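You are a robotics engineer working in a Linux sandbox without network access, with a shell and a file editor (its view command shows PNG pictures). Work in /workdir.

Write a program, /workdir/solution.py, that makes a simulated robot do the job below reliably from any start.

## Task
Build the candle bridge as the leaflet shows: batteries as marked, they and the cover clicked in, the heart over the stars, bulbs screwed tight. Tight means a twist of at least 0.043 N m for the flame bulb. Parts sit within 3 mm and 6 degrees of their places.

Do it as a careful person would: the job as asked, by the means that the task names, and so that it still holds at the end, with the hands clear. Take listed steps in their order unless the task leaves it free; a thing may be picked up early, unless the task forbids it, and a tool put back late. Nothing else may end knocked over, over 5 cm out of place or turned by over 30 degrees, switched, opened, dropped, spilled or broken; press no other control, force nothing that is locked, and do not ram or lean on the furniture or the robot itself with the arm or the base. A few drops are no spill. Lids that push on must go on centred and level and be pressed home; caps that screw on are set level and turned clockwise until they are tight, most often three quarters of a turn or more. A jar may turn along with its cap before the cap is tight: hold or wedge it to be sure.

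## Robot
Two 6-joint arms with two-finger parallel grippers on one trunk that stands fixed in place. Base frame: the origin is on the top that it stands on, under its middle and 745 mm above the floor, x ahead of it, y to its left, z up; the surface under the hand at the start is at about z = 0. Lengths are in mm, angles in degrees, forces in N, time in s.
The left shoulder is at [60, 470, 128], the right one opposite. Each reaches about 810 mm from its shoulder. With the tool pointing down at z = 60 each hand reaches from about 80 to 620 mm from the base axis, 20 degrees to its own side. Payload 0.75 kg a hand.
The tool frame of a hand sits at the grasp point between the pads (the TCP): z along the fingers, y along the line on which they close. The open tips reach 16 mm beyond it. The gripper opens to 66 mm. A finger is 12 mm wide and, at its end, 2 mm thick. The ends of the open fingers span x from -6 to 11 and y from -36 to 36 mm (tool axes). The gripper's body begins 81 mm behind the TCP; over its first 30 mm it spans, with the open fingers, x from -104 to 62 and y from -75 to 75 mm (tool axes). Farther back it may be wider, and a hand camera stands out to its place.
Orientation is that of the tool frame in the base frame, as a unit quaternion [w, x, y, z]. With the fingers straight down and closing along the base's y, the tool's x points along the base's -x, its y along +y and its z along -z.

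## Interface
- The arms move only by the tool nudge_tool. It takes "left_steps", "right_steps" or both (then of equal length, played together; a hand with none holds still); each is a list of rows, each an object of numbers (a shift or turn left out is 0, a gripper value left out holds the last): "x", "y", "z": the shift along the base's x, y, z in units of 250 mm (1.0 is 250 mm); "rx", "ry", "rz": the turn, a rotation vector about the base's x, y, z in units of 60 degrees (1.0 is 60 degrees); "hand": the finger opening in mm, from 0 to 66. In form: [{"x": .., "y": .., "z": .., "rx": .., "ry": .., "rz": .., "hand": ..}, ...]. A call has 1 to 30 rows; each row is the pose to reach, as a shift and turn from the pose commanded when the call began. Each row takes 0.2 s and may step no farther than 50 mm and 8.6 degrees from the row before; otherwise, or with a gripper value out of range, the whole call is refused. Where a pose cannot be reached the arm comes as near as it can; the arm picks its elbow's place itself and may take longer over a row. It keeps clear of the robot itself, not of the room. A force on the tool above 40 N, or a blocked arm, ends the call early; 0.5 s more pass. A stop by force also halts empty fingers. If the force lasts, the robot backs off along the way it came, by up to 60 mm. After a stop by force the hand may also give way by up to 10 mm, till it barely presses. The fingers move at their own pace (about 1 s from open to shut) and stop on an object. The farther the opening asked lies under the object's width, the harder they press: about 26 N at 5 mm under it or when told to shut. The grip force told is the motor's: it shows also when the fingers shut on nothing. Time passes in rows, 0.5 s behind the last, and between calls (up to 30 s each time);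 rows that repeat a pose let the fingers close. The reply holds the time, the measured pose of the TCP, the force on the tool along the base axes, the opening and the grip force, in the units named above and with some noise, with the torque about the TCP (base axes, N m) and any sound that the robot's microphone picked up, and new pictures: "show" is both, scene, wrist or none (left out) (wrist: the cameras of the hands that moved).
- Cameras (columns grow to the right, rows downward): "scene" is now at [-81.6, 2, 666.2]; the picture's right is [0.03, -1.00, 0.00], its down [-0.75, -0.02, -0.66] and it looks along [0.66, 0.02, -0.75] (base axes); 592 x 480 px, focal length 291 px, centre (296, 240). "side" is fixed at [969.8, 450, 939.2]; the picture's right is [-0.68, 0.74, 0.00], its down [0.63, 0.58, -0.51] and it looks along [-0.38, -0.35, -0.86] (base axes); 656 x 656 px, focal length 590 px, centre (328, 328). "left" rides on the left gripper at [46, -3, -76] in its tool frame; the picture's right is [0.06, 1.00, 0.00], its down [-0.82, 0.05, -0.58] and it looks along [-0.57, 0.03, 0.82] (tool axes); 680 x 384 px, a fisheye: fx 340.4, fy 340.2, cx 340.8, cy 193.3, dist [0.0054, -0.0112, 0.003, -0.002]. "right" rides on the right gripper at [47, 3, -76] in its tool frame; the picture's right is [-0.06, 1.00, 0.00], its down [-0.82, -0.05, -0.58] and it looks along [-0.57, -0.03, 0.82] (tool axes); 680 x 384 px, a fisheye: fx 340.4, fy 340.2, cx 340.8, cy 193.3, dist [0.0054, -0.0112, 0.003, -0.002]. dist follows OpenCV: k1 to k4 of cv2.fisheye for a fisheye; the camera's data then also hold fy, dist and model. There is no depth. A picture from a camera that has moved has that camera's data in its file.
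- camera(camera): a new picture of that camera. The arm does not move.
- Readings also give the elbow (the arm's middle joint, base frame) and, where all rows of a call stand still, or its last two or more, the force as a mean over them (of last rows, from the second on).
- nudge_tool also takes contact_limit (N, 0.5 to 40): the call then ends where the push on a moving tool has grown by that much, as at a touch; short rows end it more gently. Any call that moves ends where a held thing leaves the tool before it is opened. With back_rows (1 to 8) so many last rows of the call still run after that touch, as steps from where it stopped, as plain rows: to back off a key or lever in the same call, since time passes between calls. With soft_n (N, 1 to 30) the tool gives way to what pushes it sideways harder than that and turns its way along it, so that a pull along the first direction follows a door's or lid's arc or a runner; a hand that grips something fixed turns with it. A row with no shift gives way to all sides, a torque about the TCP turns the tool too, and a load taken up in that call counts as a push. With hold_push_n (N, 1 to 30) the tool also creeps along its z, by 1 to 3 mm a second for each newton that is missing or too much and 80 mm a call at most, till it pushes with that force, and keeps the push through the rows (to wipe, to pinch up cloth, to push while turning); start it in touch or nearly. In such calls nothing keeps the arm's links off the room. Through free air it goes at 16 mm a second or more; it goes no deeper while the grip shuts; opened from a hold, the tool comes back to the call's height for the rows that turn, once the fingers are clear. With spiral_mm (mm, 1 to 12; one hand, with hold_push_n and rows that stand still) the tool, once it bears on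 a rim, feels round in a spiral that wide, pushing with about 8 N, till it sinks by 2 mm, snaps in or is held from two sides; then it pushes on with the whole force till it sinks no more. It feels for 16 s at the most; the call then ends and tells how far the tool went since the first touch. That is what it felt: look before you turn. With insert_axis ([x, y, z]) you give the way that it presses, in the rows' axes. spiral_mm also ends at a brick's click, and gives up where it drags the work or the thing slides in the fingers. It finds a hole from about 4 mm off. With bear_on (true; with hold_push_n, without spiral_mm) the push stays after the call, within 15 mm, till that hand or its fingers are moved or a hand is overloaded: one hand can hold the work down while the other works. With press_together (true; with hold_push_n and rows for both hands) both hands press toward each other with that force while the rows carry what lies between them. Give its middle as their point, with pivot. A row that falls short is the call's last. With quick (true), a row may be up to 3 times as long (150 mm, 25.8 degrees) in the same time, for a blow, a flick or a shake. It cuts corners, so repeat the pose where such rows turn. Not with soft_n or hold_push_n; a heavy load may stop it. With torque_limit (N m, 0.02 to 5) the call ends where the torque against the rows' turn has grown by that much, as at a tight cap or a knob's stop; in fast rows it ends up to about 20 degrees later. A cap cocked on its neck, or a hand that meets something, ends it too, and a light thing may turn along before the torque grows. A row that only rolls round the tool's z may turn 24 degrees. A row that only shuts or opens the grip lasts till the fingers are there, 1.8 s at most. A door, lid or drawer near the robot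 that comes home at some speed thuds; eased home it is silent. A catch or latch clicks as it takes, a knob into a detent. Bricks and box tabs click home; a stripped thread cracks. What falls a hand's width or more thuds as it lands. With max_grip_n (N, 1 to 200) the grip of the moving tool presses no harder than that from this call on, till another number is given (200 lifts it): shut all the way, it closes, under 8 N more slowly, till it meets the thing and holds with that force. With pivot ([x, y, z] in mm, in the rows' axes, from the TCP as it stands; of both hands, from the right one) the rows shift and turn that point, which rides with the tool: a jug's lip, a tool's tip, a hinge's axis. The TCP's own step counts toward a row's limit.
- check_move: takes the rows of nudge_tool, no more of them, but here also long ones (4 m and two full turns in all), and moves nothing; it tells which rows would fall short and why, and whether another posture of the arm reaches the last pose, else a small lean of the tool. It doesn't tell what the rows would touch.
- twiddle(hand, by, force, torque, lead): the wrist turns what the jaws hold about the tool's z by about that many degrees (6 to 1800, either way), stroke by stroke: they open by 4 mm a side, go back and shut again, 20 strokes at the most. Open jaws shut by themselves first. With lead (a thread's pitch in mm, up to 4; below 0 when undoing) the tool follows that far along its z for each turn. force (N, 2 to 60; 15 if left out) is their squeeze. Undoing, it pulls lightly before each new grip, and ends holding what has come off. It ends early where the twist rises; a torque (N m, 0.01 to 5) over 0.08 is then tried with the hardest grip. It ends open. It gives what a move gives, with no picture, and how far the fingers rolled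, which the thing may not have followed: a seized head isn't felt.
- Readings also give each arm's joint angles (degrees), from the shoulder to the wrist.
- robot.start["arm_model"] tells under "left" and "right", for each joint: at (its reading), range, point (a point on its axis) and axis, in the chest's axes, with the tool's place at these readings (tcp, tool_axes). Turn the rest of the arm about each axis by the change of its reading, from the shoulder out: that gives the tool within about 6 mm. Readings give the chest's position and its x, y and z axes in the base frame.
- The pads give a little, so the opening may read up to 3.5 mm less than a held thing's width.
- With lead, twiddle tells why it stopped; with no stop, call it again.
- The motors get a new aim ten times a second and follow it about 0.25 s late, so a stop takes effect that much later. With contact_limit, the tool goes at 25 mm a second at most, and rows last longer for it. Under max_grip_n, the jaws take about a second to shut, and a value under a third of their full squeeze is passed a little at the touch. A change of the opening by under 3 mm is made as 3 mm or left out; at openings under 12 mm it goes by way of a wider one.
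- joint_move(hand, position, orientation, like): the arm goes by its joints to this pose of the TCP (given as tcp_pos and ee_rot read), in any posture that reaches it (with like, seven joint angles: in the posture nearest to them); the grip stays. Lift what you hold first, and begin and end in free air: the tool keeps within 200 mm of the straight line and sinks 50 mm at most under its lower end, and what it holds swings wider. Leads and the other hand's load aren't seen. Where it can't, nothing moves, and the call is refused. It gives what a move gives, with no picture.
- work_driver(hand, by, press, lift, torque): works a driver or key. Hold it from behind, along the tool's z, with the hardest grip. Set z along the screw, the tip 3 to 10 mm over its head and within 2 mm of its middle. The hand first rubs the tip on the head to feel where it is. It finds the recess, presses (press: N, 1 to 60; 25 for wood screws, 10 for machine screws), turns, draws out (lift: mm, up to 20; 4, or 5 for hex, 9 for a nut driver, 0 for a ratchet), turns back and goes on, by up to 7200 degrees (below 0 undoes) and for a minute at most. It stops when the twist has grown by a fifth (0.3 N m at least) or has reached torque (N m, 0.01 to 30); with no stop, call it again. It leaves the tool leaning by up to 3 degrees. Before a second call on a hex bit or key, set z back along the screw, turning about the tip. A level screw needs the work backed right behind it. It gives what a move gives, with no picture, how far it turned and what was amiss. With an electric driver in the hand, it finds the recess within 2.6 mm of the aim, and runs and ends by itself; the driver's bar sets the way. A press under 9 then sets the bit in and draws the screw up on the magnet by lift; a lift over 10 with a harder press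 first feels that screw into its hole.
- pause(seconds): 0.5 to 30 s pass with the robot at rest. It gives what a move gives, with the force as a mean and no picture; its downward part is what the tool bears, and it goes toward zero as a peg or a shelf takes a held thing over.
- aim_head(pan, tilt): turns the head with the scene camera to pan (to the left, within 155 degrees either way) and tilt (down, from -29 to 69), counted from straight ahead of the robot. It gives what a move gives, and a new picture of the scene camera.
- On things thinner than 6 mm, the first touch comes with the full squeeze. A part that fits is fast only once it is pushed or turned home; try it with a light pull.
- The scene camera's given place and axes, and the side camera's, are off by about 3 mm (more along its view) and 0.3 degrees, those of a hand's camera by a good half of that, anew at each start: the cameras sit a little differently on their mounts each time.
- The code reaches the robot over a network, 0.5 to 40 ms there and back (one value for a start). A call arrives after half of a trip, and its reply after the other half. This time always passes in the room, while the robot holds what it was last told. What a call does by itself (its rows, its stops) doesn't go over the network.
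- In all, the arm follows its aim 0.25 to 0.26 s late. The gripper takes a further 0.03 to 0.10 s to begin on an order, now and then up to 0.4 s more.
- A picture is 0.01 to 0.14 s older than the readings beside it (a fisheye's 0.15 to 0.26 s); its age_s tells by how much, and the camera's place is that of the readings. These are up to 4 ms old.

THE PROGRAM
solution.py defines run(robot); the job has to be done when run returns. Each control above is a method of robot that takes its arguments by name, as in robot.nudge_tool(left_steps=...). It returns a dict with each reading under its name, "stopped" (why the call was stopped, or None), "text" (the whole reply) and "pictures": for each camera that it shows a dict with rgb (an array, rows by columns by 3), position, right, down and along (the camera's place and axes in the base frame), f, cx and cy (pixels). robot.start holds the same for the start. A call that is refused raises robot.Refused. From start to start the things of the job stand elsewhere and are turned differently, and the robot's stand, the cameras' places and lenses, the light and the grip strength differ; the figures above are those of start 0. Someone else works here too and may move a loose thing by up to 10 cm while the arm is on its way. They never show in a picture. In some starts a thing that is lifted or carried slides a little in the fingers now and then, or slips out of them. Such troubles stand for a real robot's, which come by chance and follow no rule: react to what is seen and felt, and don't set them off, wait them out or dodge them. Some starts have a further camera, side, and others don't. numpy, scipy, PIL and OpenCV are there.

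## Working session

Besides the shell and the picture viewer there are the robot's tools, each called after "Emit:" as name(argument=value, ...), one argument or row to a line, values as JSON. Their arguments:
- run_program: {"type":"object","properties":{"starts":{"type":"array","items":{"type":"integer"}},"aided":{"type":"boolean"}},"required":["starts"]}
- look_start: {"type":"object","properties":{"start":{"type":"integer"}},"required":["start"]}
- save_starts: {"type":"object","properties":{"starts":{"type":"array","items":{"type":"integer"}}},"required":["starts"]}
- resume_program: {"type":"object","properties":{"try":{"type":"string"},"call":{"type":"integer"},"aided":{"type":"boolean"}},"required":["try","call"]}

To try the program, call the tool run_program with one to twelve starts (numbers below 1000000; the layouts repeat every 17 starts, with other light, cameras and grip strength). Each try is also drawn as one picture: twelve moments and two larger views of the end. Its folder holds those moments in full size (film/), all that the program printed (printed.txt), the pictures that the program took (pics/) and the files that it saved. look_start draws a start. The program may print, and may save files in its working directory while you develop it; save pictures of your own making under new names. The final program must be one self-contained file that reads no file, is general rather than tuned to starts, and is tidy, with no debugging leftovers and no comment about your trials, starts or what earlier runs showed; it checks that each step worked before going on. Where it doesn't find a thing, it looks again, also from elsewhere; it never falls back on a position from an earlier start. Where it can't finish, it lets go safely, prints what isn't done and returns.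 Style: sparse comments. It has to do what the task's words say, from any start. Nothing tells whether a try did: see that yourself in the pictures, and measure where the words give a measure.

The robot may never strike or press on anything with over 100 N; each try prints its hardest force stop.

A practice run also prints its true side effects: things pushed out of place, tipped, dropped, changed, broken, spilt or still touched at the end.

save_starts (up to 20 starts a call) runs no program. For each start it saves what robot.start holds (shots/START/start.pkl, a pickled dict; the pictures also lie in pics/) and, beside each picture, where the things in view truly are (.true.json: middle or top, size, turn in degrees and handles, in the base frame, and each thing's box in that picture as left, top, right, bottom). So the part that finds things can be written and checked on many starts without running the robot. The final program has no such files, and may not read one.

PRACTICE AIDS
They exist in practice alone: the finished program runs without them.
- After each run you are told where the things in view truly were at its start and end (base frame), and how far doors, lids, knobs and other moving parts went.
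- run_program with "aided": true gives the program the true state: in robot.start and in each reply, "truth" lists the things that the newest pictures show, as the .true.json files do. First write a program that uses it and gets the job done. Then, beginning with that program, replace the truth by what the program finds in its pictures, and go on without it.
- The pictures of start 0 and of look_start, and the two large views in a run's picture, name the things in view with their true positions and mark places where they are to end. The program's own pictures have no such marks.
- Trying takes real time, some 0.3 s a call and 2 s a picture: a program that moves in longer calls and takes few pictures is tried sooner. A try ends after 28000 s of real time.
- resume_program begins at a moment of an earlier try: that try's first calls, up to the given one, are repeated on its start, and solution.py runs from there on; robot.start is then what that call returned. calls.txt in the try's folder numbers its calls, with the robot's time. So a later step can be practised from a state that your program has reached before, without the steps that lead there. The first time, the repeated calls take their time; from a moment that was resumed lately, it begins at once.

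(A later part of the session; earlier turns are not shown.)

```bash
cd /workdir; cat runs/041_start95/printed.txt; sed -n 140,200p runs/041_start95/calls.txt | cut -c1-200; cat dev/devlib.py
```

```text
cover: the cover slipped out
cover: missed the cover
cover: missed the cover
cover: missed the cover
cover: missed the cover
cover: missed the cover
cover: missed the cover
cover: missed the cover
not done: cover and all steps after it
140 222.4 s nudge_tool
141 222.4 s camera
142 224.2 s nudge_tool
143 224.2 s camera
144 226.2 s nudge_tool
145 227.3 s nudge_tool
146 228.5 s nudge_tool
147 229.6 s nudge_tool
148 231.3 s nudge_tool
149 232.5 s nudge_tool
150 234.0 s nudge_tool
151 235.7 s nudge_tool
152 238.3 s nudge_tool
153 242.9 s nudge_tool
154 245.6 s nudge_tool
155 245.7 s camera
156 249.8 s nudge_tool
157 250.6 s joint_move
158 251.3 s joint_move
159 253.1 s nudge_tool
160 253.8 s joint_move
161 258.4 s nudge_tool
162 261.0 s nudge_tool
163 261.0 s camera
164 266.1 s nudge_tool
165 268.9 s nudge_tool
166 273.6 s nudge_tool
167 278.1 s nudge_tool
168 279.4 s nudge_tool
169 279.4 s camera
170 286.5 s nudge_tool
171 286.6 s camera
172 290.6 s nudge_tool
173 290.6 s camera
174 297.4 s nudge_tool
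175 297.4 s camera
176 299.3 s nudge_tool
177 300.4 s nudge_tool
178 301.5 s nudge_tool
179 303.3 s nudge_tool
180 304.4 s nudge_tool
181 305.5 s nudge_tool
182 306.7 s nudge_tool
183 307.8 s nudge_tool
184 308.9 s nudge_tool
185 310.1 s nudge_tool
186 311.6 s nudge_tool
187 312.3 s joint_move
188 314.3 s nudge_tool
189 315.0 s joint_move
190 316.9 s nudge_tool
191 318.9 s nudge_tool
192 323.7 s nudge_tool
193 328.2 s nudge_tool
194 332.7 s nudge_tool
195 334.1 s nudge_tool
196 336.6 s nudge_tool
197 336.6 s camera
198 341.9 s nudge_tool
199 346.4 s nudge_tool
200 350.9 s nudge_tool
import contextlib as _ctx, pickle, time, sys as _sys, copyreg as _copyreg, traceback as _tb
np.set_printoptions(precision=1, suppress=True, linewidth=200)
_LOG = open('notes.txt', 'w')
_R = [None]; _BASE = [0]; _AIDED = [False]; _JOB = [None]; _VERB = [True]
def say(*a):
    print(*a, file=_LOG); _LOG.flush()
def ncall(): return _BASE[0] + _R[0].n
def _who(k=2, n=3):
    out = []
    f = _sys._getframe(k)
    while f and len(out) < n:
        name = f.f_code.co_name
        if not name.startswith('_') and name not in ('run', 'attempt', '<lambda>', '<genexpr>', '<listcomp>', 'wrapped'): out.append(name)
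        f = f.f_back
    return '<'.join(out)
def state(arm, tag=''):
    r = arm.reply; T = arm.pose
    say(ncall(), tag, arm.side[0], pos(T), 'F', np.array(r.get(arm.side + '_mean force', r[arm.side + '_wrist_force'])), 'tq %.2f' % arm.twist, 'open', arm.opening,
        ('held ' + str(pos(arm.held.pose))) if arm.held else '', arm.stopped or '', r.get('heard') or '')
def truth(robot, name=None):
    r = robot.camera(camera='side' if 'side' in robot.start['pictures'] else 'scene')
    return [(t['name'], t['centre'], t['yaw'], t['tilt']) for t in r.get('truth', []) if name is None or name in t['name']]
_nfit = [0]
_fit_init = Fit.__init__
def _logged_fit(self, view, shape, pose, slack, camera=True, search=True):
    _fit_init(self, view, shape, pose, slack, camera, search)
    _nfit[0] += 1
    im = (255 * (view.rgb[:, :, ::-1] / 255.) ** .75).astype(np.uint8); im = cv2.resize(im, None, fx=2, fy=2, interpolation=cv2.INTER_CUBIC)
    q, out, kind, _ = self._edges(self.z)
    if len(q) >= 4:
        off, sure = self._offsets(q, out, kind, 2.5)
        for u, ok in zip(view.pixels(q), (sure > .3) & (abs(off) < 1.2)):
            cv2.circle(im, tuple(int(v) for v in np.round(((u + .5) * 2 - .5) * 8)), 8, (0, 255, 0) if ok else (0, 0, 255), -1, cv2.LINE_AA, 3)
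    text = '%d %s %d/%d' % (_nfit[0], _who(2, 3), self.matched, self.seen)
    cv2.putText(im, text, (5, im.shape[0] - 10), 0, .8, (255, 255, 255), 2)
    cv2.imwrite('fit%03d.jpg' % _nfit[0], im, [1, 80])
    say(ncall(), '   fit', text, 'wk %.2f' % self.weakest, 'moved', twist_between(pose, self.pose), *(('cam', twist_between(view.pose, self.camera)) if self.k else ()))
Fit.__init__ = _logged_fit

def _wrap(cls, name, after):
    f = getattr(cls, name)
    def wrapped(self, *a, **k):
        r = f(self, *a, **k); after(self, r, *a, **k); return r
    setattr(cls, name, wrapped)
_wrap(Arm, 'follow', lambda s, r, poses: state(s, '%s miss %s' % (_who(3, 3), twist_between(poses[-1], s.pose)[:3])))
_wrap(Arm, 'settle', lambda s, r, T, *a, **k: state(s, 'settle %s %s' % (r, twist_between(T, s.pose))))
_wrap(Arm, 'bear', lambda s, r, T, force, *a, **k: state(s, 'bear %s' % force))
_wrap(Arm, 'fingers', lambda s, r, o, **k: state(s, 'fingers %s' % o))
_wrap(Arm, 'roll', lambda s, r, a, **k: say(ncall(), 'roll %.1f twist %.3f' % (a, s.twist), pos(s.pose), s.opening, s.stopped or ''))
_wrap(Bench, 'choose', lambda s, r, arm, *a, **k: say(ncall(), 'choose', _who(3, 2), r.keywords if isinstance(r, partial) else pos(r) if np.ndim(r) == 2 else np.array(r)))
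_wrap(Job, 'offset', lambda s, r, arm, thing, *a: say(ncall(), 'OFFSET', thing.kind, r))
_contrast = contrast
def contrast(*a):
    r = _contrast(*a); say(ncall(), 'CONTRAST', _who(2, 2), '%.2f' % r); return r
_take = Arm.take
def _logged_take(self, reply):
    _take(self, reply)
    if reply.get('heard') and _R[0]: say(ncall(), 'HEARD', reply['heard'])
    if reply.get('stopped') and _R[0]: say(ncall(), 'STOPPED', reply['stopped'], reply[self.side + '_wrist_force'])
Arm.take = _logged_take
_trouble_init = Trouble.__init__
def _logged_trouble(self, *a):
    _trouble_init(self, *a); say(ncall(), 'TROUBLE', _who(2, 4), *a)
Trouble.__init__ = _logged_trouble

_OURS = ('Job', 'Arm', 'Thing', 'Shape', 'View')
class _P(pickle.Pickler):
    def persistent_id(self, o):
        return o.__name__ if isinstance(o, type) and o.__name__ in _OURS else None
    def reducer_override(self, o):
        if type(o).__name__ in _OURS:
            d = dict(o.__dict__)
            if 'robot' in d: d['robot'] = None
            if type(o).__name__ == 'View': d.update(rgb=np.zeros(o.rgb.shape, np.uint8), log=None, _slopes={})
            if type(o).__name__ == 'Arm': d['reply'] = {k: v for k, v in o.reply.items() if k != 'pictures'}
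            return (_copyreg._reconstructor, (type(o), object, None), d)
        return NotImplemented
class _U(pickle.Unpickler):
    def persistent_load(self, n): return globals()[n]
def save(job, name):
    job._call = ncall()
    with open(name.replace(' ', '_') + '.ckpt', 'wb') as f: _P(f).dump(job)
    say('CHECKPOINT', name, 'call', ncall(), 't', max(job.left.reply['t'], job.right.reply['t']), 'cpu %.0f' % time.process_time())
def load(robot, path):
    job = _U(open('/workdir/runs/' + path.replace(' ', '_') + '.ckpt', 'rb')).load(); job.robot = job.left.robot = job.right.robot = robot
    _BASE[0] = job._call
    for t in job.things:
        make = {'ring': ring_shape, 'bulb': bulb_shape, 'battery': cell_shape, 'arch': arch_shape}.get(t.kind)
        if make: t.shape = make()
    return job
def begin(robot):
    _AIDED[0] = 'truth' in robot.start
    _R[0] = _Logged(robot)
    return _R[0]

_attempt = Job.attempt
def drive(robot, resume=None, until=None, skip=()):
    """resume = 'RUN/step done last'"""
    robot = begin(robot)
    job = load(robot, resume) if resume else Job(robot)
    _JOB[0] = job
    todo = resume is None
    try:
        for name, step in job.steps():
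            if not todo:
                todo = name == resume.split('/')[1]
                continue
            if any(name.startswith(s) for s in skip): continue
            say('STEP', name)
            if not job.attempt(name, step):
                say('GAVE UP', name); print('GAVE UP', name)
                job.finish()
                return
            if not name.startswith('clearing'): save(job, name)
            if name == until: break
        else: job.finish()
        say('DONE'); print('DONE', ncall())
    except Exception:
        say(_tb.format_exc()); print(_tb.format_exc()[-400:])


_DROPPED = []; _PLAN = {}; _STEP = [None]; _NF = [0]
def drops(robot, plan, resume=None, until=None, skip=('tightening', 'last look'), only=None):
    """plan: step name -> list of (nth carrying move, share of it) to choose from; the fingers open there once."""
    seed = int(abs(np.sum(robot.start['right_tcp_pos']) * 10 + robot.start['pictures'].get('scene', {'rgb': np.zeros(1)})['rgb'].sum())) % 100000
    rng = np.random.default_rng(seed)
    for k, v in plan.items():
        c = v[rng.integers(len(v))]
        if c: _PLAN[k] = c
    send = Arm.send
    def dropping(self, commands, hand=None, **o):
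        c = _PLAN.get(_STEP[0])
        if c and self.held and hand is None and 'follow' in _who(2, 1):
            _NF[0] += 1
            if _NF[0] == c[0]:
                del _PLAN[_STEP[0]]
                k = max(1, int(c[1] * (len(commands) - 2)))
                commands = (commands + commands[-1:] * 4)[:k + 4]
                if len(commands) > 22:
                    send(self, commands[:-16]); commands = commands[-16:]
                parts = list(Arm._rows(self, commands, None))
                if len(parts) == 1:
                    end, steps = parts[0]
                    steps = [dict(s, hand=self.span + 9.) if n >= len(steps) - 4 else s for n, s in enumerate(steps)]
                    self.take(self.robot.nudge_tool(**{self.side + '_steps': steps})); self.rest()
                    say(ncall(), 'DEVDROP', _STEP[0], c, pos(self.held.pose)); _DROPPED.append(self.held)
                    self.fingers(0); self.dropped = self.let_go()
                    raise Trouble('the thing slipped out')
        return send(self, commands, hand, **o)
    Arm.send = dropping
    search = Hands.search; misses = {}
    def searching(self, arm, thing):
        if misses.get(id(thing), 0) >= 1: raise Trouble('(no second search)')
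        try: search(self, arm, thing)
        except Trouble:
            misses[id(thing)] = misses.get(id(thing), 0) + 1; raise
        say(ncall(), 'FOUND', thing.kind, pos(thing.pose), 'x', thing.pose[:3, 0], 'z', thing.pose[:3, 2])
    Hands.search = searching
    robot = begin(robot)
    job = load(robot, resume) if resume else Job(robot)
    todo = resume is None; res = []
    try:
        for name, step in job.steps():
            if not todo:
                todo = name == resume.split('/')[1]
                continue
            if any(name.startswith(s) for s in skip) or only and name not in only: continue
            if name == 'cover' and any('LOST' in r for r in res): continue
            say('STEP', name); _STEP[0] = name; _NF[0] = 0; c = _PLAN.get(name)
            with _ctx.redirect_stdout(_LOG): ok = job.attempt(name, step, 6)
            if c or not ok: res.append('%s%s %s' % (name, c or '', 'ok' if ok else 'LOST'))
            if not ok:
                say('GAVE UP', name)
                job.finish()
                if _AIDED[0]: say('TRUTH', [t for t in truth(robot) if name.split()[0][:4] in t[0]])
                if name in ('survey', 'plinth', 'markings', 'heart', 'arch'): break
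                job.finish()
            save(job, name)
            if name == until: break
        job.finish()
    except Exception:
        say(_tb.format_exc()); print(_tb.format_exc()[-300:])
    say('RESULT', res); print(sum('ok' in r for r in res), 'ok;', [r for r in res if 'LOST' in r])


class _Enough(Exception): pass
def pullouts(robot):
    """The first stroke of each bulb is spoilt on purpose; screwing ends after the next sound stroke."""
    rng = np.random.default_rng(int(robot.start['pictures']['left']['rgb'].sum()) % 100000)
    stroke, screw, done = Job.stroke, Job.screw, {}
    def spoilt(self, arm, length, free):
        n = done[_STEP[0]] = done.get(_STEP[0], 0) + 1
        if n == 1:
            a = rng.uniform(0, 360); side = turn(Z * a)[:3, 0]; T = arm.pose; way = rng.integers(3)
            say(ncall(), 'DEVPULL', way, round(a))
            if way == 0:
                arm.glide(arm.within(shifted(T, side * 5), 1), 2.); arm.roll(-8.); arm.roll(8.)
            else:
                arm.glide(arm.within(up(T, 9), 1), 3.); arm.glide(arm.within(shifted(T, side * (4 if way == 1 else 7) + Z * 9), 1), 2.)
                arm.glide(shifted(arm.pose, -Z * 4), 2.); arm.bear(arm.pose, 3)
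        elif free < THREAD - 185: raise _Enough(arm)
        return stroke(self, arm, length, free)
    def short(self, i):
        try: screw(self, i)
        except _Enough as e:
            arm = e.args[0]; arm.rest(); arm.fingers(28); self.withdraw(arm)
    Job.stroke, Job.screw = spoilt, short
```

```bash
cd /workdir; cat src/50_job.py
```

```text
# ---------------------------------------------------------------- handling

PINCH = np.array([2.5, 0, 12])
PUSHES = (4, 8, 12, 16, 20, 24, 28)
# For each large thing: its possible headings, and where on the bench to seek it.
LARGE = {'plinth': (range(0, 180, 4), (230, 720), (-620, 620)),
         'left tray': (range(-44, 46, 3), (230, 720), (100, 700)),
         'right tray': (range(-44, 46, 3), (230, 720), (-700, 0)),
         'leaflet': (range(-20, 21, 2), (0, 330), (-420, 420))}
# For each thing that may fall: a frame at the place to take it by as it lies, and its width and length there.
HANDLES = {'battery': (at(), 26, 50), 'cover': (at(z=11), 12, 190), 'ring': (at(z=7), 36, 36),
           'sleeve': (at(z=32.5) @ turn(Y * -90), 21.8, 65), 'bulb': (at(z=25) @ turn(Y * -90), 19.4, 50)}
LOOKOUTS = lattice((300, 440, 580), range(-585, 600, 130), [0])


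def leaning(T, lean):
    """A tool pose, leant toward one of its fingers."""
    return T @ at(*PINCH) @ turn(X * lean) @ at(*-PINCH)


def approach(T, hold):
    return [hold(T) @ at(z=-d) for d in (0, 35)]


class Hands(Bench):
    def head_view(self, pan=0., tilt=48.):
        return View(self.robot.aim_head(pan=pan, tilt=tilt)['pictures']['scene'])

    def spot(self, kind, shape, view=None):
        """Finds one of the large things with the head camera."""
        for aim in ((0, 48), (0, 40), (15, 55), (-15, 55)):
            view = view or self.head_view(*aim)
            (T, cover), = scan(view, kind.split()[-1], *LARGE[kind])
            fit = Fit(view, shape, T @ at(x=94 * (kind == 'leaflet')), slack(10, 0, 0, 3))
            if cover > .3 and fit.good(.4):
                return fit.pose
            view = None
        raise Trouble(f'the {kind} is not in sight')

    def face(self, arm, T, eye, target):
        """Brings the camera of an open hand to a point of the frame T, looking at another."""
        pose = self.tucked(arm, vantage(arm, carry(T, eye), carry(T, target)))
        if norm(twist_between(arm.pose, pose)) > 8:
            self.travel(arm, pose)
        if arm.opening < OPEN - 3:
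            arm.fingers(OPEN)

    def overlook(self, arm, point, head, away=85., lean=0.):
        """Holds the open hand over a point."""
        def pose(option):
            return at(*point) @ downward(*option[:2]) @ turn(X * lean) @ TIPS @ at(z=-away - option[2])
        heads = head, head - 25, head + 25, arm.bearing(point)
        options = [(head, tilt, more) for more, head, tilt in product((0, 40, 80), heads, TILTS[::2])]
        self.travel(arm, pose(self.choose(arm, options, lambda option: [pose(option)], opening=OPEN)))
        if arm.opening < OPEN - 3:
            arm.fingers(OPEN)

    def locate(self, arm, thing, head, lean=0.):
        """Measures a thing from above; if it is gone, searches for it."""
        for last in (thing.lost, True):
            if last:
                self.search(arm, thing)
                self.park(self.other(arm))
            corners = carry(thing.pose, np.vstack(thing.shape.corners))
            top = np.r_[(corners.min(0) + corners.max(0))[:2] / 2, corners[:, 2].max()]
            self.overlook(arm, top + carry(turn(Z * head), -12 * X), head, 70, lean)
            if (self.need if last else self.sight)(arm, thing, least=SURE):
                return

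    def ground(self, thing, points):
        """The height on which a thing would come to rest at each point."""
        levels = [(tray, TRAY_LONG, TRAY_WIDE, TRAY_Z) for tray in self.trays] + [(self.plinth, 336, 76, PLINTH_TOP)]
        if thing.kind == 'battery':
            levels.append((self.plinth, 184, 56, CLIPS_Z))
        heights = np.zeros(points.shape[:-1])
        for under, long, wide, height in levels:
            within = (abs(carry(inv(under.pose), points)[..., :2]) < (long / 2, wide / 2)).all(-1)
            heights = np.where(within & (under is not thing), height, heights)
        return heights

    def lose(self, thing):
        """Notes that a thing has fallen."""
        point = pos(thing.pose)
        thing.put(None, flat(*point[:2], self.ground(thing, point), yaw_of(thing.pose)) @ RESTS.get(thing.kind, at()))
        thing.lost = True

    def search(self, arm, thing):
        """Looks all round for a thing that is not where it was."""
        if thing.kind in LARGE:
            for each in self.arms:
                self.park(each)
            found = self.spot(thing.kind, self.whole(thing))
            thing.put(None, found @ turn(Z * 180 * (abs(wrap(yaw_of(found) - yaw_of(thing.pose))) > 90)), 6.)
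            return
        last, tried = pos(thing.pose), []
        for point in [last, *sorted(LOOKOUTS, key=lambda point: norm(point - last))]:
            for guess in (pos(fit.pose) for fit in self.recognise(arm, thing, point, 220, .5)):
                if all(norm(guess - other) > 25 for other in tried):
                    tried.append(guess)
                    for fit in self.recognise(arm, thing, guess, 40, .7):
                        thing.put(None, fit.pose, 6.)
                        thing.shape, thing.askew = fit.shape, True
                        return
        raise Trouble(f'the {thing.kind} is nowhere to be seen')

    def recognise(self, arm, thing, point, span, least):
        """Looks at the ground round a point; returns the fits of a small thing that may lie there, the best first."""
        if norm((point - pos(arm.base))[:2]) > 620:
            arm = self.left if point[1] > 0 else self.right
        self.park(self.other(arm))
        head, height = arm.bearing(point), self.ground(thing, point) + PATCHES[thing.kind][1]
        try:
            self.overlook(arm, carry(flat(*point[:2], height, head), (-20 - span / 6, 0, 0)), head, 60 + span / 2)
        except Trouble:
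            return []
        view, fits = arm.look(), []
        others = self.obstacles(arm, [thing], point[None], 400)
        view.blocker.add(others, inv(view.pose), edges=False)
        shapes = (cover_shape(GREY), cover_shape(ANY)) if thing.kind == 'cover' else (thing.shape,)
        for way in (way for way in RESTS if way.endswith(thing.kind)):
            long, wide = PATCHES[way][2:]
            yaws = yaw_of(thing.pose) + (np.arange(-90, 90, 10) if long > wide else np.zeros(1))
            xs, ys = point[:2, None] + (-span, span)
            spots = scan(view, way, yaws, xs, ys, 2 + span // 70, partial(self.ground, thing))
            starts = [T @ turn(Z * spin) @ RESTS[way] @ turn(Y * pitch) for T, cover in spots if cover > .12
                      for spin, pitch in [(0, 0), *TUMBLES.get(way, ())]]
            fits += [Fit(view, shape, T, slack(10, 8, 10, 12), camera=False) for T in starts for shape in shapes]
        twins = [pos(other.pose) for other in self.things if other.kind == thing.kind and other is not thing]

        def likely(fit):
            # The marks in the bay look like batteries, and the leaflet has pictures of all parts.
            place = pos(fit.pose)
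            in_bay = span < 100 and self.ground(thing, place) == CLIPS_Z
            x, y, _ = carry(inv(self.leaflet.pose), place)
            return (fit.good(least, 45 if in_bay else 25) and fit.extent() > 24 and (x > 0 or abs(y) > SHEET[1, 1])
                    and coloured(fit.lining(), PATCHES[thing.kind][0]).mean() > .12
                    and all(norm(place - twin) > 19 for twin in twins))
        return sorted(filter(likely, fits), key=lambda fit: fit.seen / 2 - fit.matched)

    def grasp(self, arm, thing, hold, opening, width, away, squeeze=200, lean=0.):
        """Takes a thing; hold(pose) gives the tool's pose for it."""
        def aim(away=0.):
            return leaning(hold(thing.pose), lean) @ at(z=-away)
        self.travel(arm, aim(away))
        self.need(arm, thing, least=SURE)
        arm.fingers(opening)
        arm.settle(aim(away), 1., 3.)
        arm.go(aim(4), 12.)
        arm.settle(aim(), .6, 1.2, tries=6)
        arm.fingers(0, max_grip_n=squeeze)
        if not width - 4.5 < arm.opening < width + 2 + abs(lean) / 3:
            raise Trouble(f'missed the {thing.kind}')
        # The jaws centre and square the thing; what remains of the miss is a slide and a turn between them.
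        miss = inv(arm.pose) @ hold(thing.pose)
        slide = np.r_[carry(miss, PINCH) - PINCH, rotvec(miss)] * (1, 0, 1, 0, 1, 0)
        arm.hold(thing, twisted(inv(hold(thing.pose)) @ thing.pose, slide, PINCH))

    def clearings(self, thing):
        """Poses at which a thing would lie on open ground, the nearest first."""
        rest = RESTS.get('fallen ' + thing.kind, RESTS[thing.kind])
        places = lattice(range(400, 561, 25), range(-125, 226, 35), [0])
        room = self.obstacles(self.left, [thing, *self.arms], places, 130)
        corners = np.vstack(thing.shape.corners)
        hull = skin(corners.min(0), corners.max(0), 20)
        places = sorted(places[room.gap(places + Z * 10) > 50], key=lambda place: norm(place - pos(thing.pose)))
        poses = [flat(*place, yaw) @ rest for place in places for yaw in range(0, 360, 30)]
        return [T for T in poses if room.gap(carry(T, hull)).min() > 15]

    def serves(self, arm, thing, poses, opening):
        return (all(arm.reaches(T, 20) for T in poses)
                and self.clearance(arm, poses, [thing, *self.arms], opening).min() > 3)

    def move(self, arm, thing, hold, width, goal):
        self.park(self.other(arm))
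        self.locate(arm, thing, arm.bearing(pos(thing.pose)))
        self.grasp(arm, thing, hold, width + 9, width, 35, 15)
        thing.origin, arm.relaying = goal, True
        arm.go(up(arm.pose, 30), 10.)
        self.set_back(arm)

    def relay(self, taker, thing, hold):
        """Moves a thing that lies in a tight spot to open ground, where an arm has room for that hold."""
        handle, across, along = HANDLES[thing.kind]

        def by_handle(T, spin, tilt, lean, shift):
            return leaning(T @ handle @ at(shift) @ downward(spin, tilt) @ at(-2.5, 0, -11.5), lean)
        spots = self.clearings(thing)
        # Failing a spot that suits the taker, any will do as a stage on the way.
        spots = ([spot for spot in spots if self.serves(taker, thing, approach(spot, hold), 48)]
                 + sorted(spots, key=lambda spot: norm(pos(spot) - pos(taker.base))))
        shifts = (0, 12, -12) if thing.kind in ('battery', 'sleeve') else (0,)
        grips = [(across, (0, 180), (0, 10, -10, 20, -20), shifts)] + [(along, (90, -90), (0,), (0,))] * (along < 57)
        # The fingers may reach down the sloping rim of a tray and, if need be, graze the walls of the battery bay.
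        skips = [[thing, *self.trays], [thing, self.plinth]][:1 + (self.ground(thing, pos(thing.pose)) == CLIPS_Z)]
        for skip, arm, (width, spins, leans, shifts) in product(skips, (taker, self.other(taker)), grips):
            options = [partial(by_handle, spin=spin, tilt=sign * tilt, lean=lean, shift=shift)
                       for tilt, lean, shift, sign, spin in product(range(0, 49, 12), leans, shifts, (1, -1), spins)]
            try:
                grip = self.choose(arm, options, partial(approach, thing.pose), [*skip, *self.arms], width + 9, 45)
            except OutOfReach:
                continue
            for spot in spots:
                if self.serves(arm, thing, approach(spot, grip), width + 12):
                    return self.move(arm, thing, grip, width, up(spot, -1))
        raise Trouble(f'the {thing.kind} lies where no hand gets at it')

    def play(self, arm, sizes=(2, .5, 2, 2, 3, 1.5)):
        """The twists that the held thing may take in the fingers."""
        T = arm.pose
        return lever(pos(arm.held.pose) - carry(T, PINCH)) @ np.kron(np.eye(2), T[:3, :3]) @ np.diag(sizes)

    def reseat(self, arm, T):
        """Takes in the pose at which the held thing is seen, unless the fingers could not hold it so."""
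        place = inv(arm.pose) @ T
        if norm(carry(place @ inv(arm.grip), PINCH) - PINCH) > 20:
            arm.held.place = arm.grip
            raise Trouble(f'the {arm.held.kind} sits badly in the fingers')
        arm.held.place = place

    def inspect(self, arm):
        """A picture in which it is measured how the held thing sits in the fingers."""
        view, thing = arm.look(), arm.held
        fit = Fit(view, thing.shape, thing.pose, self.play(arm), camera=False)
        if not fit.good(SURE):
            wider = Fit(view, thing.shape, thing.pose, 3 * self.play(arm), camera=False)
            fit = wider if wider.share > fit.share + .08 else fit
        if not fit.good(.45, 10):
            raise Trouble(f'the {thing.kind} sits badly in the fingers')
        self.reseat(arm, fit.pose)
        view.blocker.add(thing.shape, inv(view.pose) @ fit.pose, edges=False)
        return view

    def release(self, arm, opening, host, place):
        arm.rest()
        arm.let_go().put(host, place)
        arm.fingers(opening)

    def press(self, arm, goal, forces=PUSHES, low=-np.inf):
        """Pushes down ever harder until something snaps, or the hand stalls below a height."""
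        for force in forces:
            height = arm.pose[2, 3]
            if arm.snapped or not arm.bear(up(goal, height - goal[2, 3]), force):
                return
            if height - 1 < arm.pose[2, 3] < low:
                return

    def tamp(self, arm, point, head, opening, forces, skip):
        """Presses on a point with the tips of the empty fingers; tells how high over it they stayed."""
        def pose(tilt, height=0.):
            return at(*point) @ at(z=height) @ downward(head, tilt) @ at(-2.5 - min(tilt / 2, 4.5), 0, -17)
        tilt = self.choose(arm, TILTS, lambda t: [pose(t, z) for z in (0, 30)], skip, opening)
        self.travel(arm, pose(tilt, 30))
        arm.fingers(opening)
        arm.go(pose(tilt, 14), 8.)
        arm.settle(pose(tilt, 12), .7, 2.)
        arm.glide(pose(tilt), 4.)
        self.press(arm, pose(tilt), forces)
        height = arm.pose[2, 3] - pose(tilt)[2, 3]
        arm.rest()
        arm.go(pose(tilt, 30), 8.)
        return height

    def withdraw(self, arm):
        """Rises until the hand and its load are clear."""
        arm.rest()
        for _ in range(4):
            if self.clearance(arm, [arm.pose], [self.leaflet])[0] > 18:
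                break
            arm.glide(self.tucked(arm, up(arm.pose, 24), 2), 8.)

    def recover(self):
        for thing in self.things:
            thing.doubt = max(thing.doubt, 8.)
        for arm in self.arms:
            if arm.dropped:
                self.lose(arm.dropped)
                arm.dropped = None
            if not arm.held and arm.opening < 45:
                arm.fingers(max(arm.opening, arm.span) + 6)
            self.withdraw(arm)
            if arm.relaying:
                self.set_back(arm)

    def set_back(self, arm):
        """Returns what a hand holds to where it was taken from, and clears the hand."""
        if not arm.held and arm.opening < 45:
            arm.fingers(max(arm.opening, arm.span) + 6)
        self.withdraw(arm)
        if arm.held:
            thing = arm.held
            goal = thing.origin @ inv(arm.grip)
            self.travel(arm, self.tucked(arm, up(goal, 30)))
            arm.glide(goal, 5.)
            self.release(arm, arm.span + 12, None, thing.origin)
            self.withdraw(arm)
        self.park(arm)
```

```bash
cd /workdir; sed -n 1,420p src/60_steps.py
```

```text
# ---------------------------------------------------------------- the job

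ORDER = (4, 0, 3, 1, 2)
PECKS = [(0, 0), (0, 0), (1, 0), (-1, 0), (0, 1), (0, -1), (1, 1), (-1, -1), (1, -1), (-1, 1)]
SLANTS = range(46, 60, 2)
LEAFLET_SHIFT, THREAD, PROUD = 40., 1080., 2.5
SHAPES = {'ring': ring_shape, 'sleeve': sleeve_shape, 'bulb': bulb_shape}
# Places for the left camera, in the plinth's frame.
BEFORE, BESIDE, NEARER = (150, -170, 230), (255, -48, 248), (60, -135, 215)
# For each part that goes on a post: grip height and reach, opening, width, squeeze, the height at which it sits on
# its step, and the depths at which it may be let go.
DRESSING = {'ring': (1.5, TIPS, 48, 36, 15, 0, (62, 50, 35, 22, 12)),
            'sleeve': (40, TIPS, 38, 21.8, 15, RING_FLOOR, (62, 50, 35)),
            'bulb': (BELLY, at(z=-10), 34, 19.4, 10, POST_TALL - LOOSE_DEPTH, (LOOSE_DEPTH + 1,))}


def by_wall(T, side, tilt):
    """The tool's pose for holding the plinth by a long wall of its bay."""
    return level(T) @ at(0, 33.1 * side, 35) @ downward(180, tilt) @ at(-2.5)


def threading(pose, head, depth):
    """The poses that a hand passes with a part for a post; pose(z) holds the part that high over the post."""
    return [shifted(pose(18), turn(Z * head)[:3, 0] * 12), pose(4), pose(-depth)]


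def far_reaching(hold):
    return abs(hold.keywords['tilt']) >= 24


def tilt_of(place):
    """The tilt at which a hand holds a round part upright."""
    return np.degrees(np.arctan2(-place[0, 2], -place[2, 2]))


class Job(Hands):
    def __init__(self, robot):
        super().__init__(robot)
        self.cover = self.arch = self.marks = self.stars_outward = None
        self.cells, self.parts = [], {}
        self.turned, self.twists = dict.fromkeys(ORDER, 0.), {arm.side: [] for arm in self.arms}

    def survey(self):
        for arm in self.arms:
            arm.go(arm.within(up(arm.pose, max(0, 330 - arm.pose[2, 3]))))
            arm.go(self.home(arm), 45.)
            arm.find_fingertips()
        view = self.head_view()
        self.things = []
        self.plinth, *self.trays, self.leaflet = (
            self.add(kind, shape, self.spot(kind, shape, view)) for kind, shape in (
                ('plinth', plinth_shape()), ('left tray', tray_shape()), ('right tray', tray_shape()),
                ('leaflet', leaflet_shape())))
        left, right = (tray.pose for tray in self.trays)

        def part(kind, shape, tray, x, y, yaw=0):
            return self.add(kind, shape, tray @ flat(x, y, TRAY_Z, yaw) @ RESTS[kind])
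        self.cells = [part('battery', cell_shape(), right, x, 74, 90) for x in (-25, 45, 115)]
        self.cover = part('cover', cover_shape(), right, 0, -10, 180)
        self.arch = part('arch', arch_shape(), right, 0, -86.5, 180)
        self.parts = {kind: {i: part(kind, SHAPES[kind](), left, 64 * (n - 2), y) for n, i in enumerate(ORDER)}
                      for kind, y in zip(SHAPES, (-75, 0, 75))}

    # ---- making room

    def strain(self, berth, leaflet):
        """How far the hands would have to tilt for a plinth there, against what each step can bear."""
        rim = carry(leaflet, SHEET_RIM)

        def tilt(arm, x, heights, head=None):
            point = carry(berth, (x, 0, 0))
            for angle in range(0, 60, 2):
                T = at(*point) @ downward(arm.bearing(point) if head is None else head, angle) @ TIPS
                if all(arm.reaches(up(T, z), 10) and arm.elbow_room(up(T, z), rim) > 8 for z in heights):
                    return angle
            return 60
        tops = ARCH_Z + np.array(STEPS) + POST_TALL
        shares = [tilt(self.right, SEATS[2], (15, 50), 90) / 34, tilt(self.right, 0, (130, 158), 90) / 26]
        shares += [tilt(self.left, POSTS[i], tops[i] + np.array([-15, 50]), -78) / (27, 32)[i] for i in (0, 1)]
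        shares += [min(tilt(arm, POSTS[i], [tops[i] + 7]) for arm in self.arms) / 10 for i in (1, 2)]
        return np.linalg.norm(shares, 4)

    def berth(self, leaflet):
        """The least strain, and the pose along the leaflet's foot and between the trays at which the plinth has it."""
        room = Shape().add(tray_shape(), self.trays[0].pose).add(tray_shape(), self.trays[1].pose)
        outline = skin((-168, -38, 1), (168, 38, 12), 12)
        poses = [leaflet @ flat(38 + 13, y - leaflet[1, 3], 0, 90) for y in range(-120, 160, 5)]
        poses = [T for T in poses if room.gap(carry(T, outline)).min() > 10][::2]
        if not poses:
            raise Trouble('no room for the plinth')
        return min(((self.strain(T, leaflet), T) for T in poses), key=lambda pair: pair[0])

    def make_room(self):
        """Where the leaflet stands in the way of an arm, slides it a little toward the middle."""
        leaflet, origin = self.leaflet, self.leaflet.origin
        side = np.sign(origin[1, 3] - 45)
        if self.berth(origin)[0] < self.berth(origin @ at(y=-side * LEAFLET_SHIFT))[0] + .12:
            return
        arm = self.left if side > 0 else self.right
        for _ in range(3):
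            self.park(arm)
            leaflet.put(None, self.spot('leaflet', leaflet.shape))
            rest = LEAFLET_SHIFT + side * (inv(origin) @ leaflet.pose)[1, 3]
            if -5 < rest < 12:
                return
            self.face(arm, leaflet.pose, (90, side * 90, 400), (-173, -side * 6, 0))
            # The sheet is too poor a gauge for the arm to keep what it learns from it.
            calibration = arm.errors, arm.covariance.copy()
            self.sight(arm, leaflet)
            hold = leaflet.pose @ at(SHEET[2, 0], side * 70, SHEET[2, 2]) @ turn(-Y * 30) @ downward(-side * 90)
            hold = hold @ at(z=20) @ TIPS
            self.travel(arm, hold @ at(z=-55))
            arm.go(hold, 12.)
            arm.settle(hold, 1., 2.)
            arm.fingers(0, max_grip_n=12)
            arm.glide(shifted(hold, leaflet.pose[:3, 1] * -side * rest), 5.)
            arm.fingers(50)
            leaflet.put(None, leaflet.pose @ at(y=-side * rest))
            arm.go(arm.pose @ at(z=-55), 15.)
            arm.errors, arm.covariance = calibration
        raise Trouble('the leaflet did not slide')

    def carry_plinth(self):
        """Brings the plinth to where both hands reach all of it."""
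        arm, plinth = self.left, self.plinth
        berth = self.berth(self.leaflet.pose)[1]

        def lifts(tilt):
            return [up(by_wall(T, -1, tilt), z) for T in (plinth.pose, berth) for z in (0, 25)]
        for _ in range(5):
            if arm.held is not plinth:
                self.locate(arm, plinth, yaw_of(plinth.pose) - 180)
                miss = twist_between(berth, plinth.pose)
                if norm(miss[:2]) < 9 and abs(miss[5]) < 3:
                    return
                if not any(all(arm.reaches(T, 40) for T in lifts(tilt)) for tilt in TILTS[:15]):
                    self.draw_plinth(berth @ at(y=-70))
                    continue
                tilt = self.choose(arm, TILTS, lifts, [plinth], 26, ease=40)
                self.grasp(arm, plinth, lambda T: by_wall(T, -1, tilt), 26, 9.8, 35)
                arm.go(up(arm.pose, 24), 6.)
            self.inspect(arm)
            arm.go(up(berth, 24) @ inv(plinth.place), 12.)
            self.inspect(arm)
            arm.glide(berth @ inv(plinth.place), 6.)
            self.leave_plinth(berth)
        raise Trouble('the plinth is off its berth')

    def draw_plinth(self, goal):
        """Slides the plinth by the near wall of its bay, when it is too far off to be lifted."""
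        arm, plinth = self.left, self.plinth

        def ends(option):
            return [leaning(by_wall(T, 1, option[1]), option[0]) for T in (plinth.pose, goal)]
        lean, tilt = self.choose(arm, list(product((0, 8, -8, 16, -16), TILTS[:18])), ends, [plinth], 26, ease=35)
        self.grasp(arm, plinth, lambda T: by_wall(T, 1, tilt), 26, 9.8, 35, 10, lean)
        arm.glide(up(leaning(by_wall(goal, 1, tilt), lean), 2), 8.)
        self.leave_plinth(plinth.pose)

    def leave_plinth(self, T):
        self.release(self.left, 26, None, flat(*pos(T)[:2], 0, yaw_of(T)))
        self.plinth.doubt = 6.
        self.left.go(self.left.pose @ at(z=-40), 15.)

    def read_plinth(self):
        """Sees which way each battery is marked, and on which side the stars are."""
        arm, plinth = self.left, self.plinth
        self.face(arm, plinth.pose, (0, -100, 190), (0, 90, 0))
        view, end = arm.look(), lattice((14, 17, 20), range(-6, 7, 2), [8])
        self.need(arm, plinth, view, SURE)
        blues = [contrast(view, BLUE, plinth.pose @ at(x), end * (-1, 1, 1), end) for x in SEATS]
        if min(map(abs, blues)) < .08:
            raise Trouble('the marks are unclear')
        self.marks = [0 if blue > 0 else 180 for blue in blues]
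        plinth.shape = plinth_shape(self.marks)
        stars = lattice(np.arange(-2, 3) * 33.3, [-38], (19, 21))
        self.stars_outward = contrast(view, RED, plinth.pose, stars + X * 16.6, stars) > .12
        self.park(arm)

    # ---- batteries, cover and arch

    def posture(self, place, hold, height, skip, opening, fits=lambda hold: True):
        """The first fitting hold with which the right hand can bring a thing to its place."""
        holds = [partial(hold, spin=spin, tilt=way * tilt)
                 for spin, way in ((0, 1), (180, -1), (180, 1), (0, -1)) for tilt in TILTS]
        return self.choose(self.right, list(filter(fits, holds)),
                           lambda hold: [up(hold(self.plinth.pose @ place), z) for z in (0, height)], skip, opening)

    def takes(self, thing, hold):
        return all(self.right.reaches(hold(thing.pose) @ at(z=-d), 4) for d in (0, 45))

    def offset(self, arm, thing, view=None):
        """How a part is seen to lie from its place on the plinth, as a twist; None if it does not show there."""
        if view is None:
            view = arm.look()
            self.need(arm, self.plinth, view)
        for rise in (3, 25):
            give = slack(1.2, rise, 2, .5)
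            fit = self.fit(arm, view, thing.shape, up(thing.pose, rise - 3), give, [thing], camera=False)
            if fit.good(.5, 12):
                return twist_between(thing.pose, fit.pose)
        return None

    def take_cell(self, cell, place):
        arm, plinth = self.right, self.plinth

        def hold(T, spin, tilt):
            # A shallow grip keeps the fingers off the walls of the bay.
            return T @ downward(spin, tilt) @ at(-2.5, 0, -11.5 - .1 * abs(tilt))
        posture = partial(self.posture, place, hold, 34, [plinth, *self.cells], 26)
        try:
            self.locate(arm, cell, yaw_of(cell.pose))
            cell.put(None, level(cell.pose) @ turn(Y * (angle_between(cell.pose[:3, 0], Z) - 90)))
            end = lattice((15, 17, 19), (-4, 0, 4), [12.5])
            if contrast(arm.view, LIGHT, cell.pose, end, end * (-1, 1, 1) - 13.5 * X) < 0:
                cell.put(None, cell.pose @ flat(-13.5, 0, 0, 180))
                raise Trouble('the battery lies the other way round')
            miss = twist_between(plinth.pose @ place, cell.pose)
            if norm(miss[:2]) < 3.5 and norm(miss[3:]) < 9:
                cell.put(plinth, place)
                return
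            grip = posture(lambda hold: self.takes(cell, hold)
                           and (not cell.askew or self.clearance(arm, [hold(cell.pose)], [cell], 42)[0] > 1))
        except OutOfReach:
            self.relay(arm, cell, posture(far_reaching))
            raise
        self.grasp(arm, cell, grip, 42, 26, 35)
        arm.go(up(arm.pose, 35), 15.)

    def fit_cell(self, cell, seat):
        arm, plinth = self.right, self.plinth
        place = flat(SEATS[seat], 0, SEAT_Z, self.marks[seat])

        def goal(along=0.):
            return plinth.pose @ at(along) @ place @ inv(cell.place)
        if cell.host is None:
            self.take_cell(cell, place)
        if cell.host is arm:
            self.travel(arm, arm.within(up(goal(), 35) @ at(z=-24)), 17.)
            self.need(arm, plinth, self.inspect(arm))
            arm.go(up(goal(), 36), 15.)
            self.need(arm, plinth, self.inspect(arm))
            for along in (0, 2, -2, 4, -4):
                arm.settle(up(goal(along), 30))
                arm.glide(up(goal(along), 6), 6.)
                if cell.pose[2, 3] < SEAT_Z + 11.7:
                    break
                arm.go(up(goal(along), 32), 8.)
            else:
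                raise Trouble('the battery caught on a contact')
            self.press(arm, goal(along), low=goal()[2, 3] + 5)
            if not arm.snapped and cell.pose[2, 3] > SEAT_Z + 6.5:
                raise Trouble('the battery did not enter its clips')
            self.release(arm, 29, plinth, place)
            arm.go(arm.pose @ at(z=-45), 10.)
        for x in (0, 14, -14):
            top = carry(cell.pose, (x, 0, 12))
            if arm.snapped or self.tamp(arm, top, yaw_of(plinth.pose), 12, PUSHES, [plinth, *self.cells]) > 5.5:
                break
        miss = self.offset(arm, cell)
        if not arm.snapped and (miss is None or miss[2] > 1):
            self.lose(cell)
            raise Trouble('the battery did not click in')

    def observe(self, stand):
        self.face(self.left, self.plinth.pose, stand, (20, 0, PLINTH_TOP))

    def watch(self, give):
        """Measures with the left camera how the right hand's load lies to the plinth; returns the remaining doubt."""
        eye, thing, plinth = self.left, self.right.held, self.plinth
        view = eye.look()
        host = self.fit(eye, view, self.whole(plinth), plinth.pose, slack(2., .2, .05, .5), self.parts_of(plinth))
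        if not host.good(.45, 40):
            raise Trouble('the plinth is not where it was')
        view.pose = plinth.pose @ inv(host.pose) @ host.camera
        sight = pos(thing.pose) - pos(view.pose)
        blur = np.c_[lever(pos(thing.pose) - pos(plinth.pose)) @ host.spread(), np.r_[.008 * sight, 0, 0, 0]]
        fit = self.fit(eye, view, thing.shape, thing.pose, np.c_[give, blur], [thing], camera=False)
        if not fit.good(SURE, 30):
            give = np.diag([6., 6., 6., 4., 4., 4.])
            fit = self.fit(eye, view, thing.shape, thing.pose, np.c_[give, blur], [thing], camera=False)
        if not fit.good(.45, 30):
            raise Trouble(f'the {thing.kind} sits badly in the fingers')
        self.reseat(self.right, twisted(thing.pose, give @ fit.z[:6]))
        left = give @ np.linalg.inv(fit.information + np.eye(len(fit.z)))[:6, :6] @ give.T
        return np.linalg.cholesky(left + np.diag([.4, .4, .4, .15, .15, .15]) ** 2)

    def bring(self, place, height, stand, margin):
        """Posts the left camera at a stand, then carries the right hand's load over its place."""
        self.observe(stand)
        self.plinth.doubt = 6.
        self.need(self.left, self.plinth)
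        self.travel(self.right, up(self.plinth.pose @ place, height) @ inv(self.right.held.place), margin)

    def align(self, place, height, stands):
        """Hovers with the right hand's load over its place on the plinth, guided by the left camera."""
        arm, thing = self.right, self.right.held

        def goal():
            return self.plinth.pose @ place @ inv(thing.place)
        give = np.diag([2.5, 2.5, 2.5, 1.5, 1.5, 1.5])
        for stand in stands:
            self.observe(stand)
            give = self.watch(give)
        for _ in range(3):
            miss = twist_between(arm.pose, up(goal(), height))
            arm.go(up(goal(), height), 6.)
            arm.settle(up(goal(), height), .3)
            if norm(miss[:2]) < 1.5 and abs(miss[5]) < .5:
                break
            give = self.watch(give)
        return goal()

    def turn_cover(self):
        """Takes the overturned cover by its edges, leans it on one end and lets it tip right side up."""
        cover, spots = self.cover, self.clearings(self.cover)

        def by_edges(T, end, tilt, lean):
            return leaning(T @ turn(Z * end) @ at(-60, 0, 5) @ turn(X * 180) @ downward(180, -tilt) @ at(*-PINCH), lean)
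        holds = [partial(by_edges, end=end, tilt=tilt, lean=lean)
                 for lean, tilt, end in product((0, 8, -8), range(40, -11, -5), (0, 180))]
        for arm in sorted(self.arms, key=lambda arm: norm(pos(arm.base) - pos(cover.pose))):
            try:
                hold = self.choose(arm, holds, partial(approach, cover.pose), [cover, *self.arms], OPEN)
            except OutOfReach:
                continue
            for pitch, spot in product((50, 60, 70, 78), spots):
                goal = spot @ at(95, 0, -2) @ turn(Y * pitch) @ at(-95, 0, 4) @ turn(Z * hold.keywords['end'])
                if self.serves(arm, cover, [up(hold(goal), z) for z in (0, 30, 90)], OPEN):
                    self.move(arm, cover, hold, 60, goal)
                    cover.put(None, spot)
                    return self.lose(cover)
        raise Trouble('the cover lies where no hand gets at it')

    def take_cover(self, place):
        arm, cover = self.right, self.cover

        def by_tab(T, spin, tilt):
            return T @ at(z=5.5) @ downward(spin, tilt) @ TIPS
        posture = partial(self.posture, place, by_tab, 24, [cover, self.plinth, *self.cells], 12)
        # The arch stands close beside the cover; the hand leans away from it.
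        self.locate(arm, self.arch, yaw_of(self.arch.pose))
        side = np.sign(carry(inv(cover.pose), pos(self.arch.pose))[1])
        try:
            self.locate(arm, cover, yaw_of(cover.pose), -14 * side)
            if cover.askew and lean_of(cover.pose) < 90:
                if Fit(arm.view, tab_shape(), cover.pose, slack(1, 1, 1, 1), camera=False).share < .2:
                    cover.put(None, cover.pose @ at(z=-1) @ turn(X * 180))
            if lean_of(cover.pose) > 90:
                self.turn_cover()
                raise Trouble('the cover lay upside down')
            if cover.askew and abs(wrap(yaw_of(cover.pose) - arm.bearing(pos(cover.pose)))) > 90:
                cover.put(None, cover.pose @ turn(Z * 180))
            hold = posture(partial(self.takes, cover))
            lean = self.choose(arm, (0, -6, 6, -9, 9, -12, 12, -15, 15),
                               lambda a: [leaning(hold(cover.pose), a) @ at(z=-d) for d in (0, 30)], [cover], 30)
        except OutOfReach:
            self.relay(arm, cover, posture(far_reaching))
            raise
        self.grasp(arm, cover, hold, 30, 12, 30, lean=lean)
        cover.shape = cover_shape(ANY)
        arm.go(arm.pose @ at(z=-40), 15.)
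        # Drawn away from the arch, it need not be raised over it to be turned.
        aside = max(0, self.arch.pose[1, 3] + 200 - cover.pose[1, 3])
        self.travel(arm, self.tucked(arm, shifted(arm.pose, (0, aside, max(0, 125 - arm.pose[2, 3])))))

    def fit_cover(self):
        arm, plinth, cover = self.right, self.plinth, self.cover
        place = at(z=PLINTH_TOP)
        if cover.host is None:
            self.take_cover(place)
        if cover.host is arm:
            self.bring(place, 22, BEFORE, 12.)
            goal = self.align(place, 12, [BEFORE, BESIDE])
            arm.glide(up(goal, 3), 4.)
            self.press(arm, goal, (2, *PUSHES))
            if not arm.snapped:
                raise Trouble('the cover did not click in')
            self.release(arm, 30, plinth, place)
            arm.go(arm.pose @ at(z=-45), 10.)
            self.offset(self.left, cover)

    def face_heart(self):
        """Finds the arch, and turns its frame so that it carries the heart to the side of the stars."""
        arm, arch = self.right, self.arch
        self.locate(arm, arch, yaw_of(arch.pose))
        if arch.pose[1, 1] > 0:
            arch.put(None, arch.pose @ turn(Z * 180))
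        self.face(arm, arch.pose, (40, -140, 210), (0, 0, 85))
        view, heart = arm.look(), lattice((-4, 0, 4), [-12], (84, 88))
        self.need(arm, arch, view, SURE)
        if (contrast(view, RED, arch.pose, heart, np.r_[heart + X * 22, heart - X * 22]) > .4) != self.stars_outward:
            arch.put(None, arch.pose @ turn(Z * 180))

    def fit_arch(self):
        arm, plinth, arch = self.right, self.plinth, self.arch
        place = at(z=ARCH_Z)

        def by_middle(T, spin, tilt):
            return T @ at(z=87) @ downward(spin, tilt) @ TIPS
        if arch.host is None:
            self.locate(arm, arch, yaw_of(arch.pose))
            hold = self.posture(place, by_middle, 30, [arch], 24, partial(self.takes, arch))
            self.grasp(arm, arch, hold, 44, 24, 45)
            arm.go(up(arm.pose, 32), 10.)
        if arch.host is arm:
            self.bring(place, 30, BESIDE, 22.)
            for aside, spin in PECKS:
                goal = self.align(place @ flat(0, .9 * aside, 0, .4 * spin), TENON + 6, [BESIDE])
                arm.glide(up(goal, TENON - 10), 3.)
                if arch.pose[2, 3] < ARCH_Z + TENON - 6.5:
                    break
                arm.go(up(goal, TENON + 6), 6.)
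            else:
                raise Trouble('the tenons did not enter')
            arm.glide(goal, 3.)
            self.watch(np.diag([1., 1., 1., .5, .5, .5]))
            for force in PUSHES[:5]:
                arm.bear(up(goal, arm.pose[2, 3] - goal[2, 3]), force)
                if arch.pose[2, 3] < ARCH_Z + 2.5:
```

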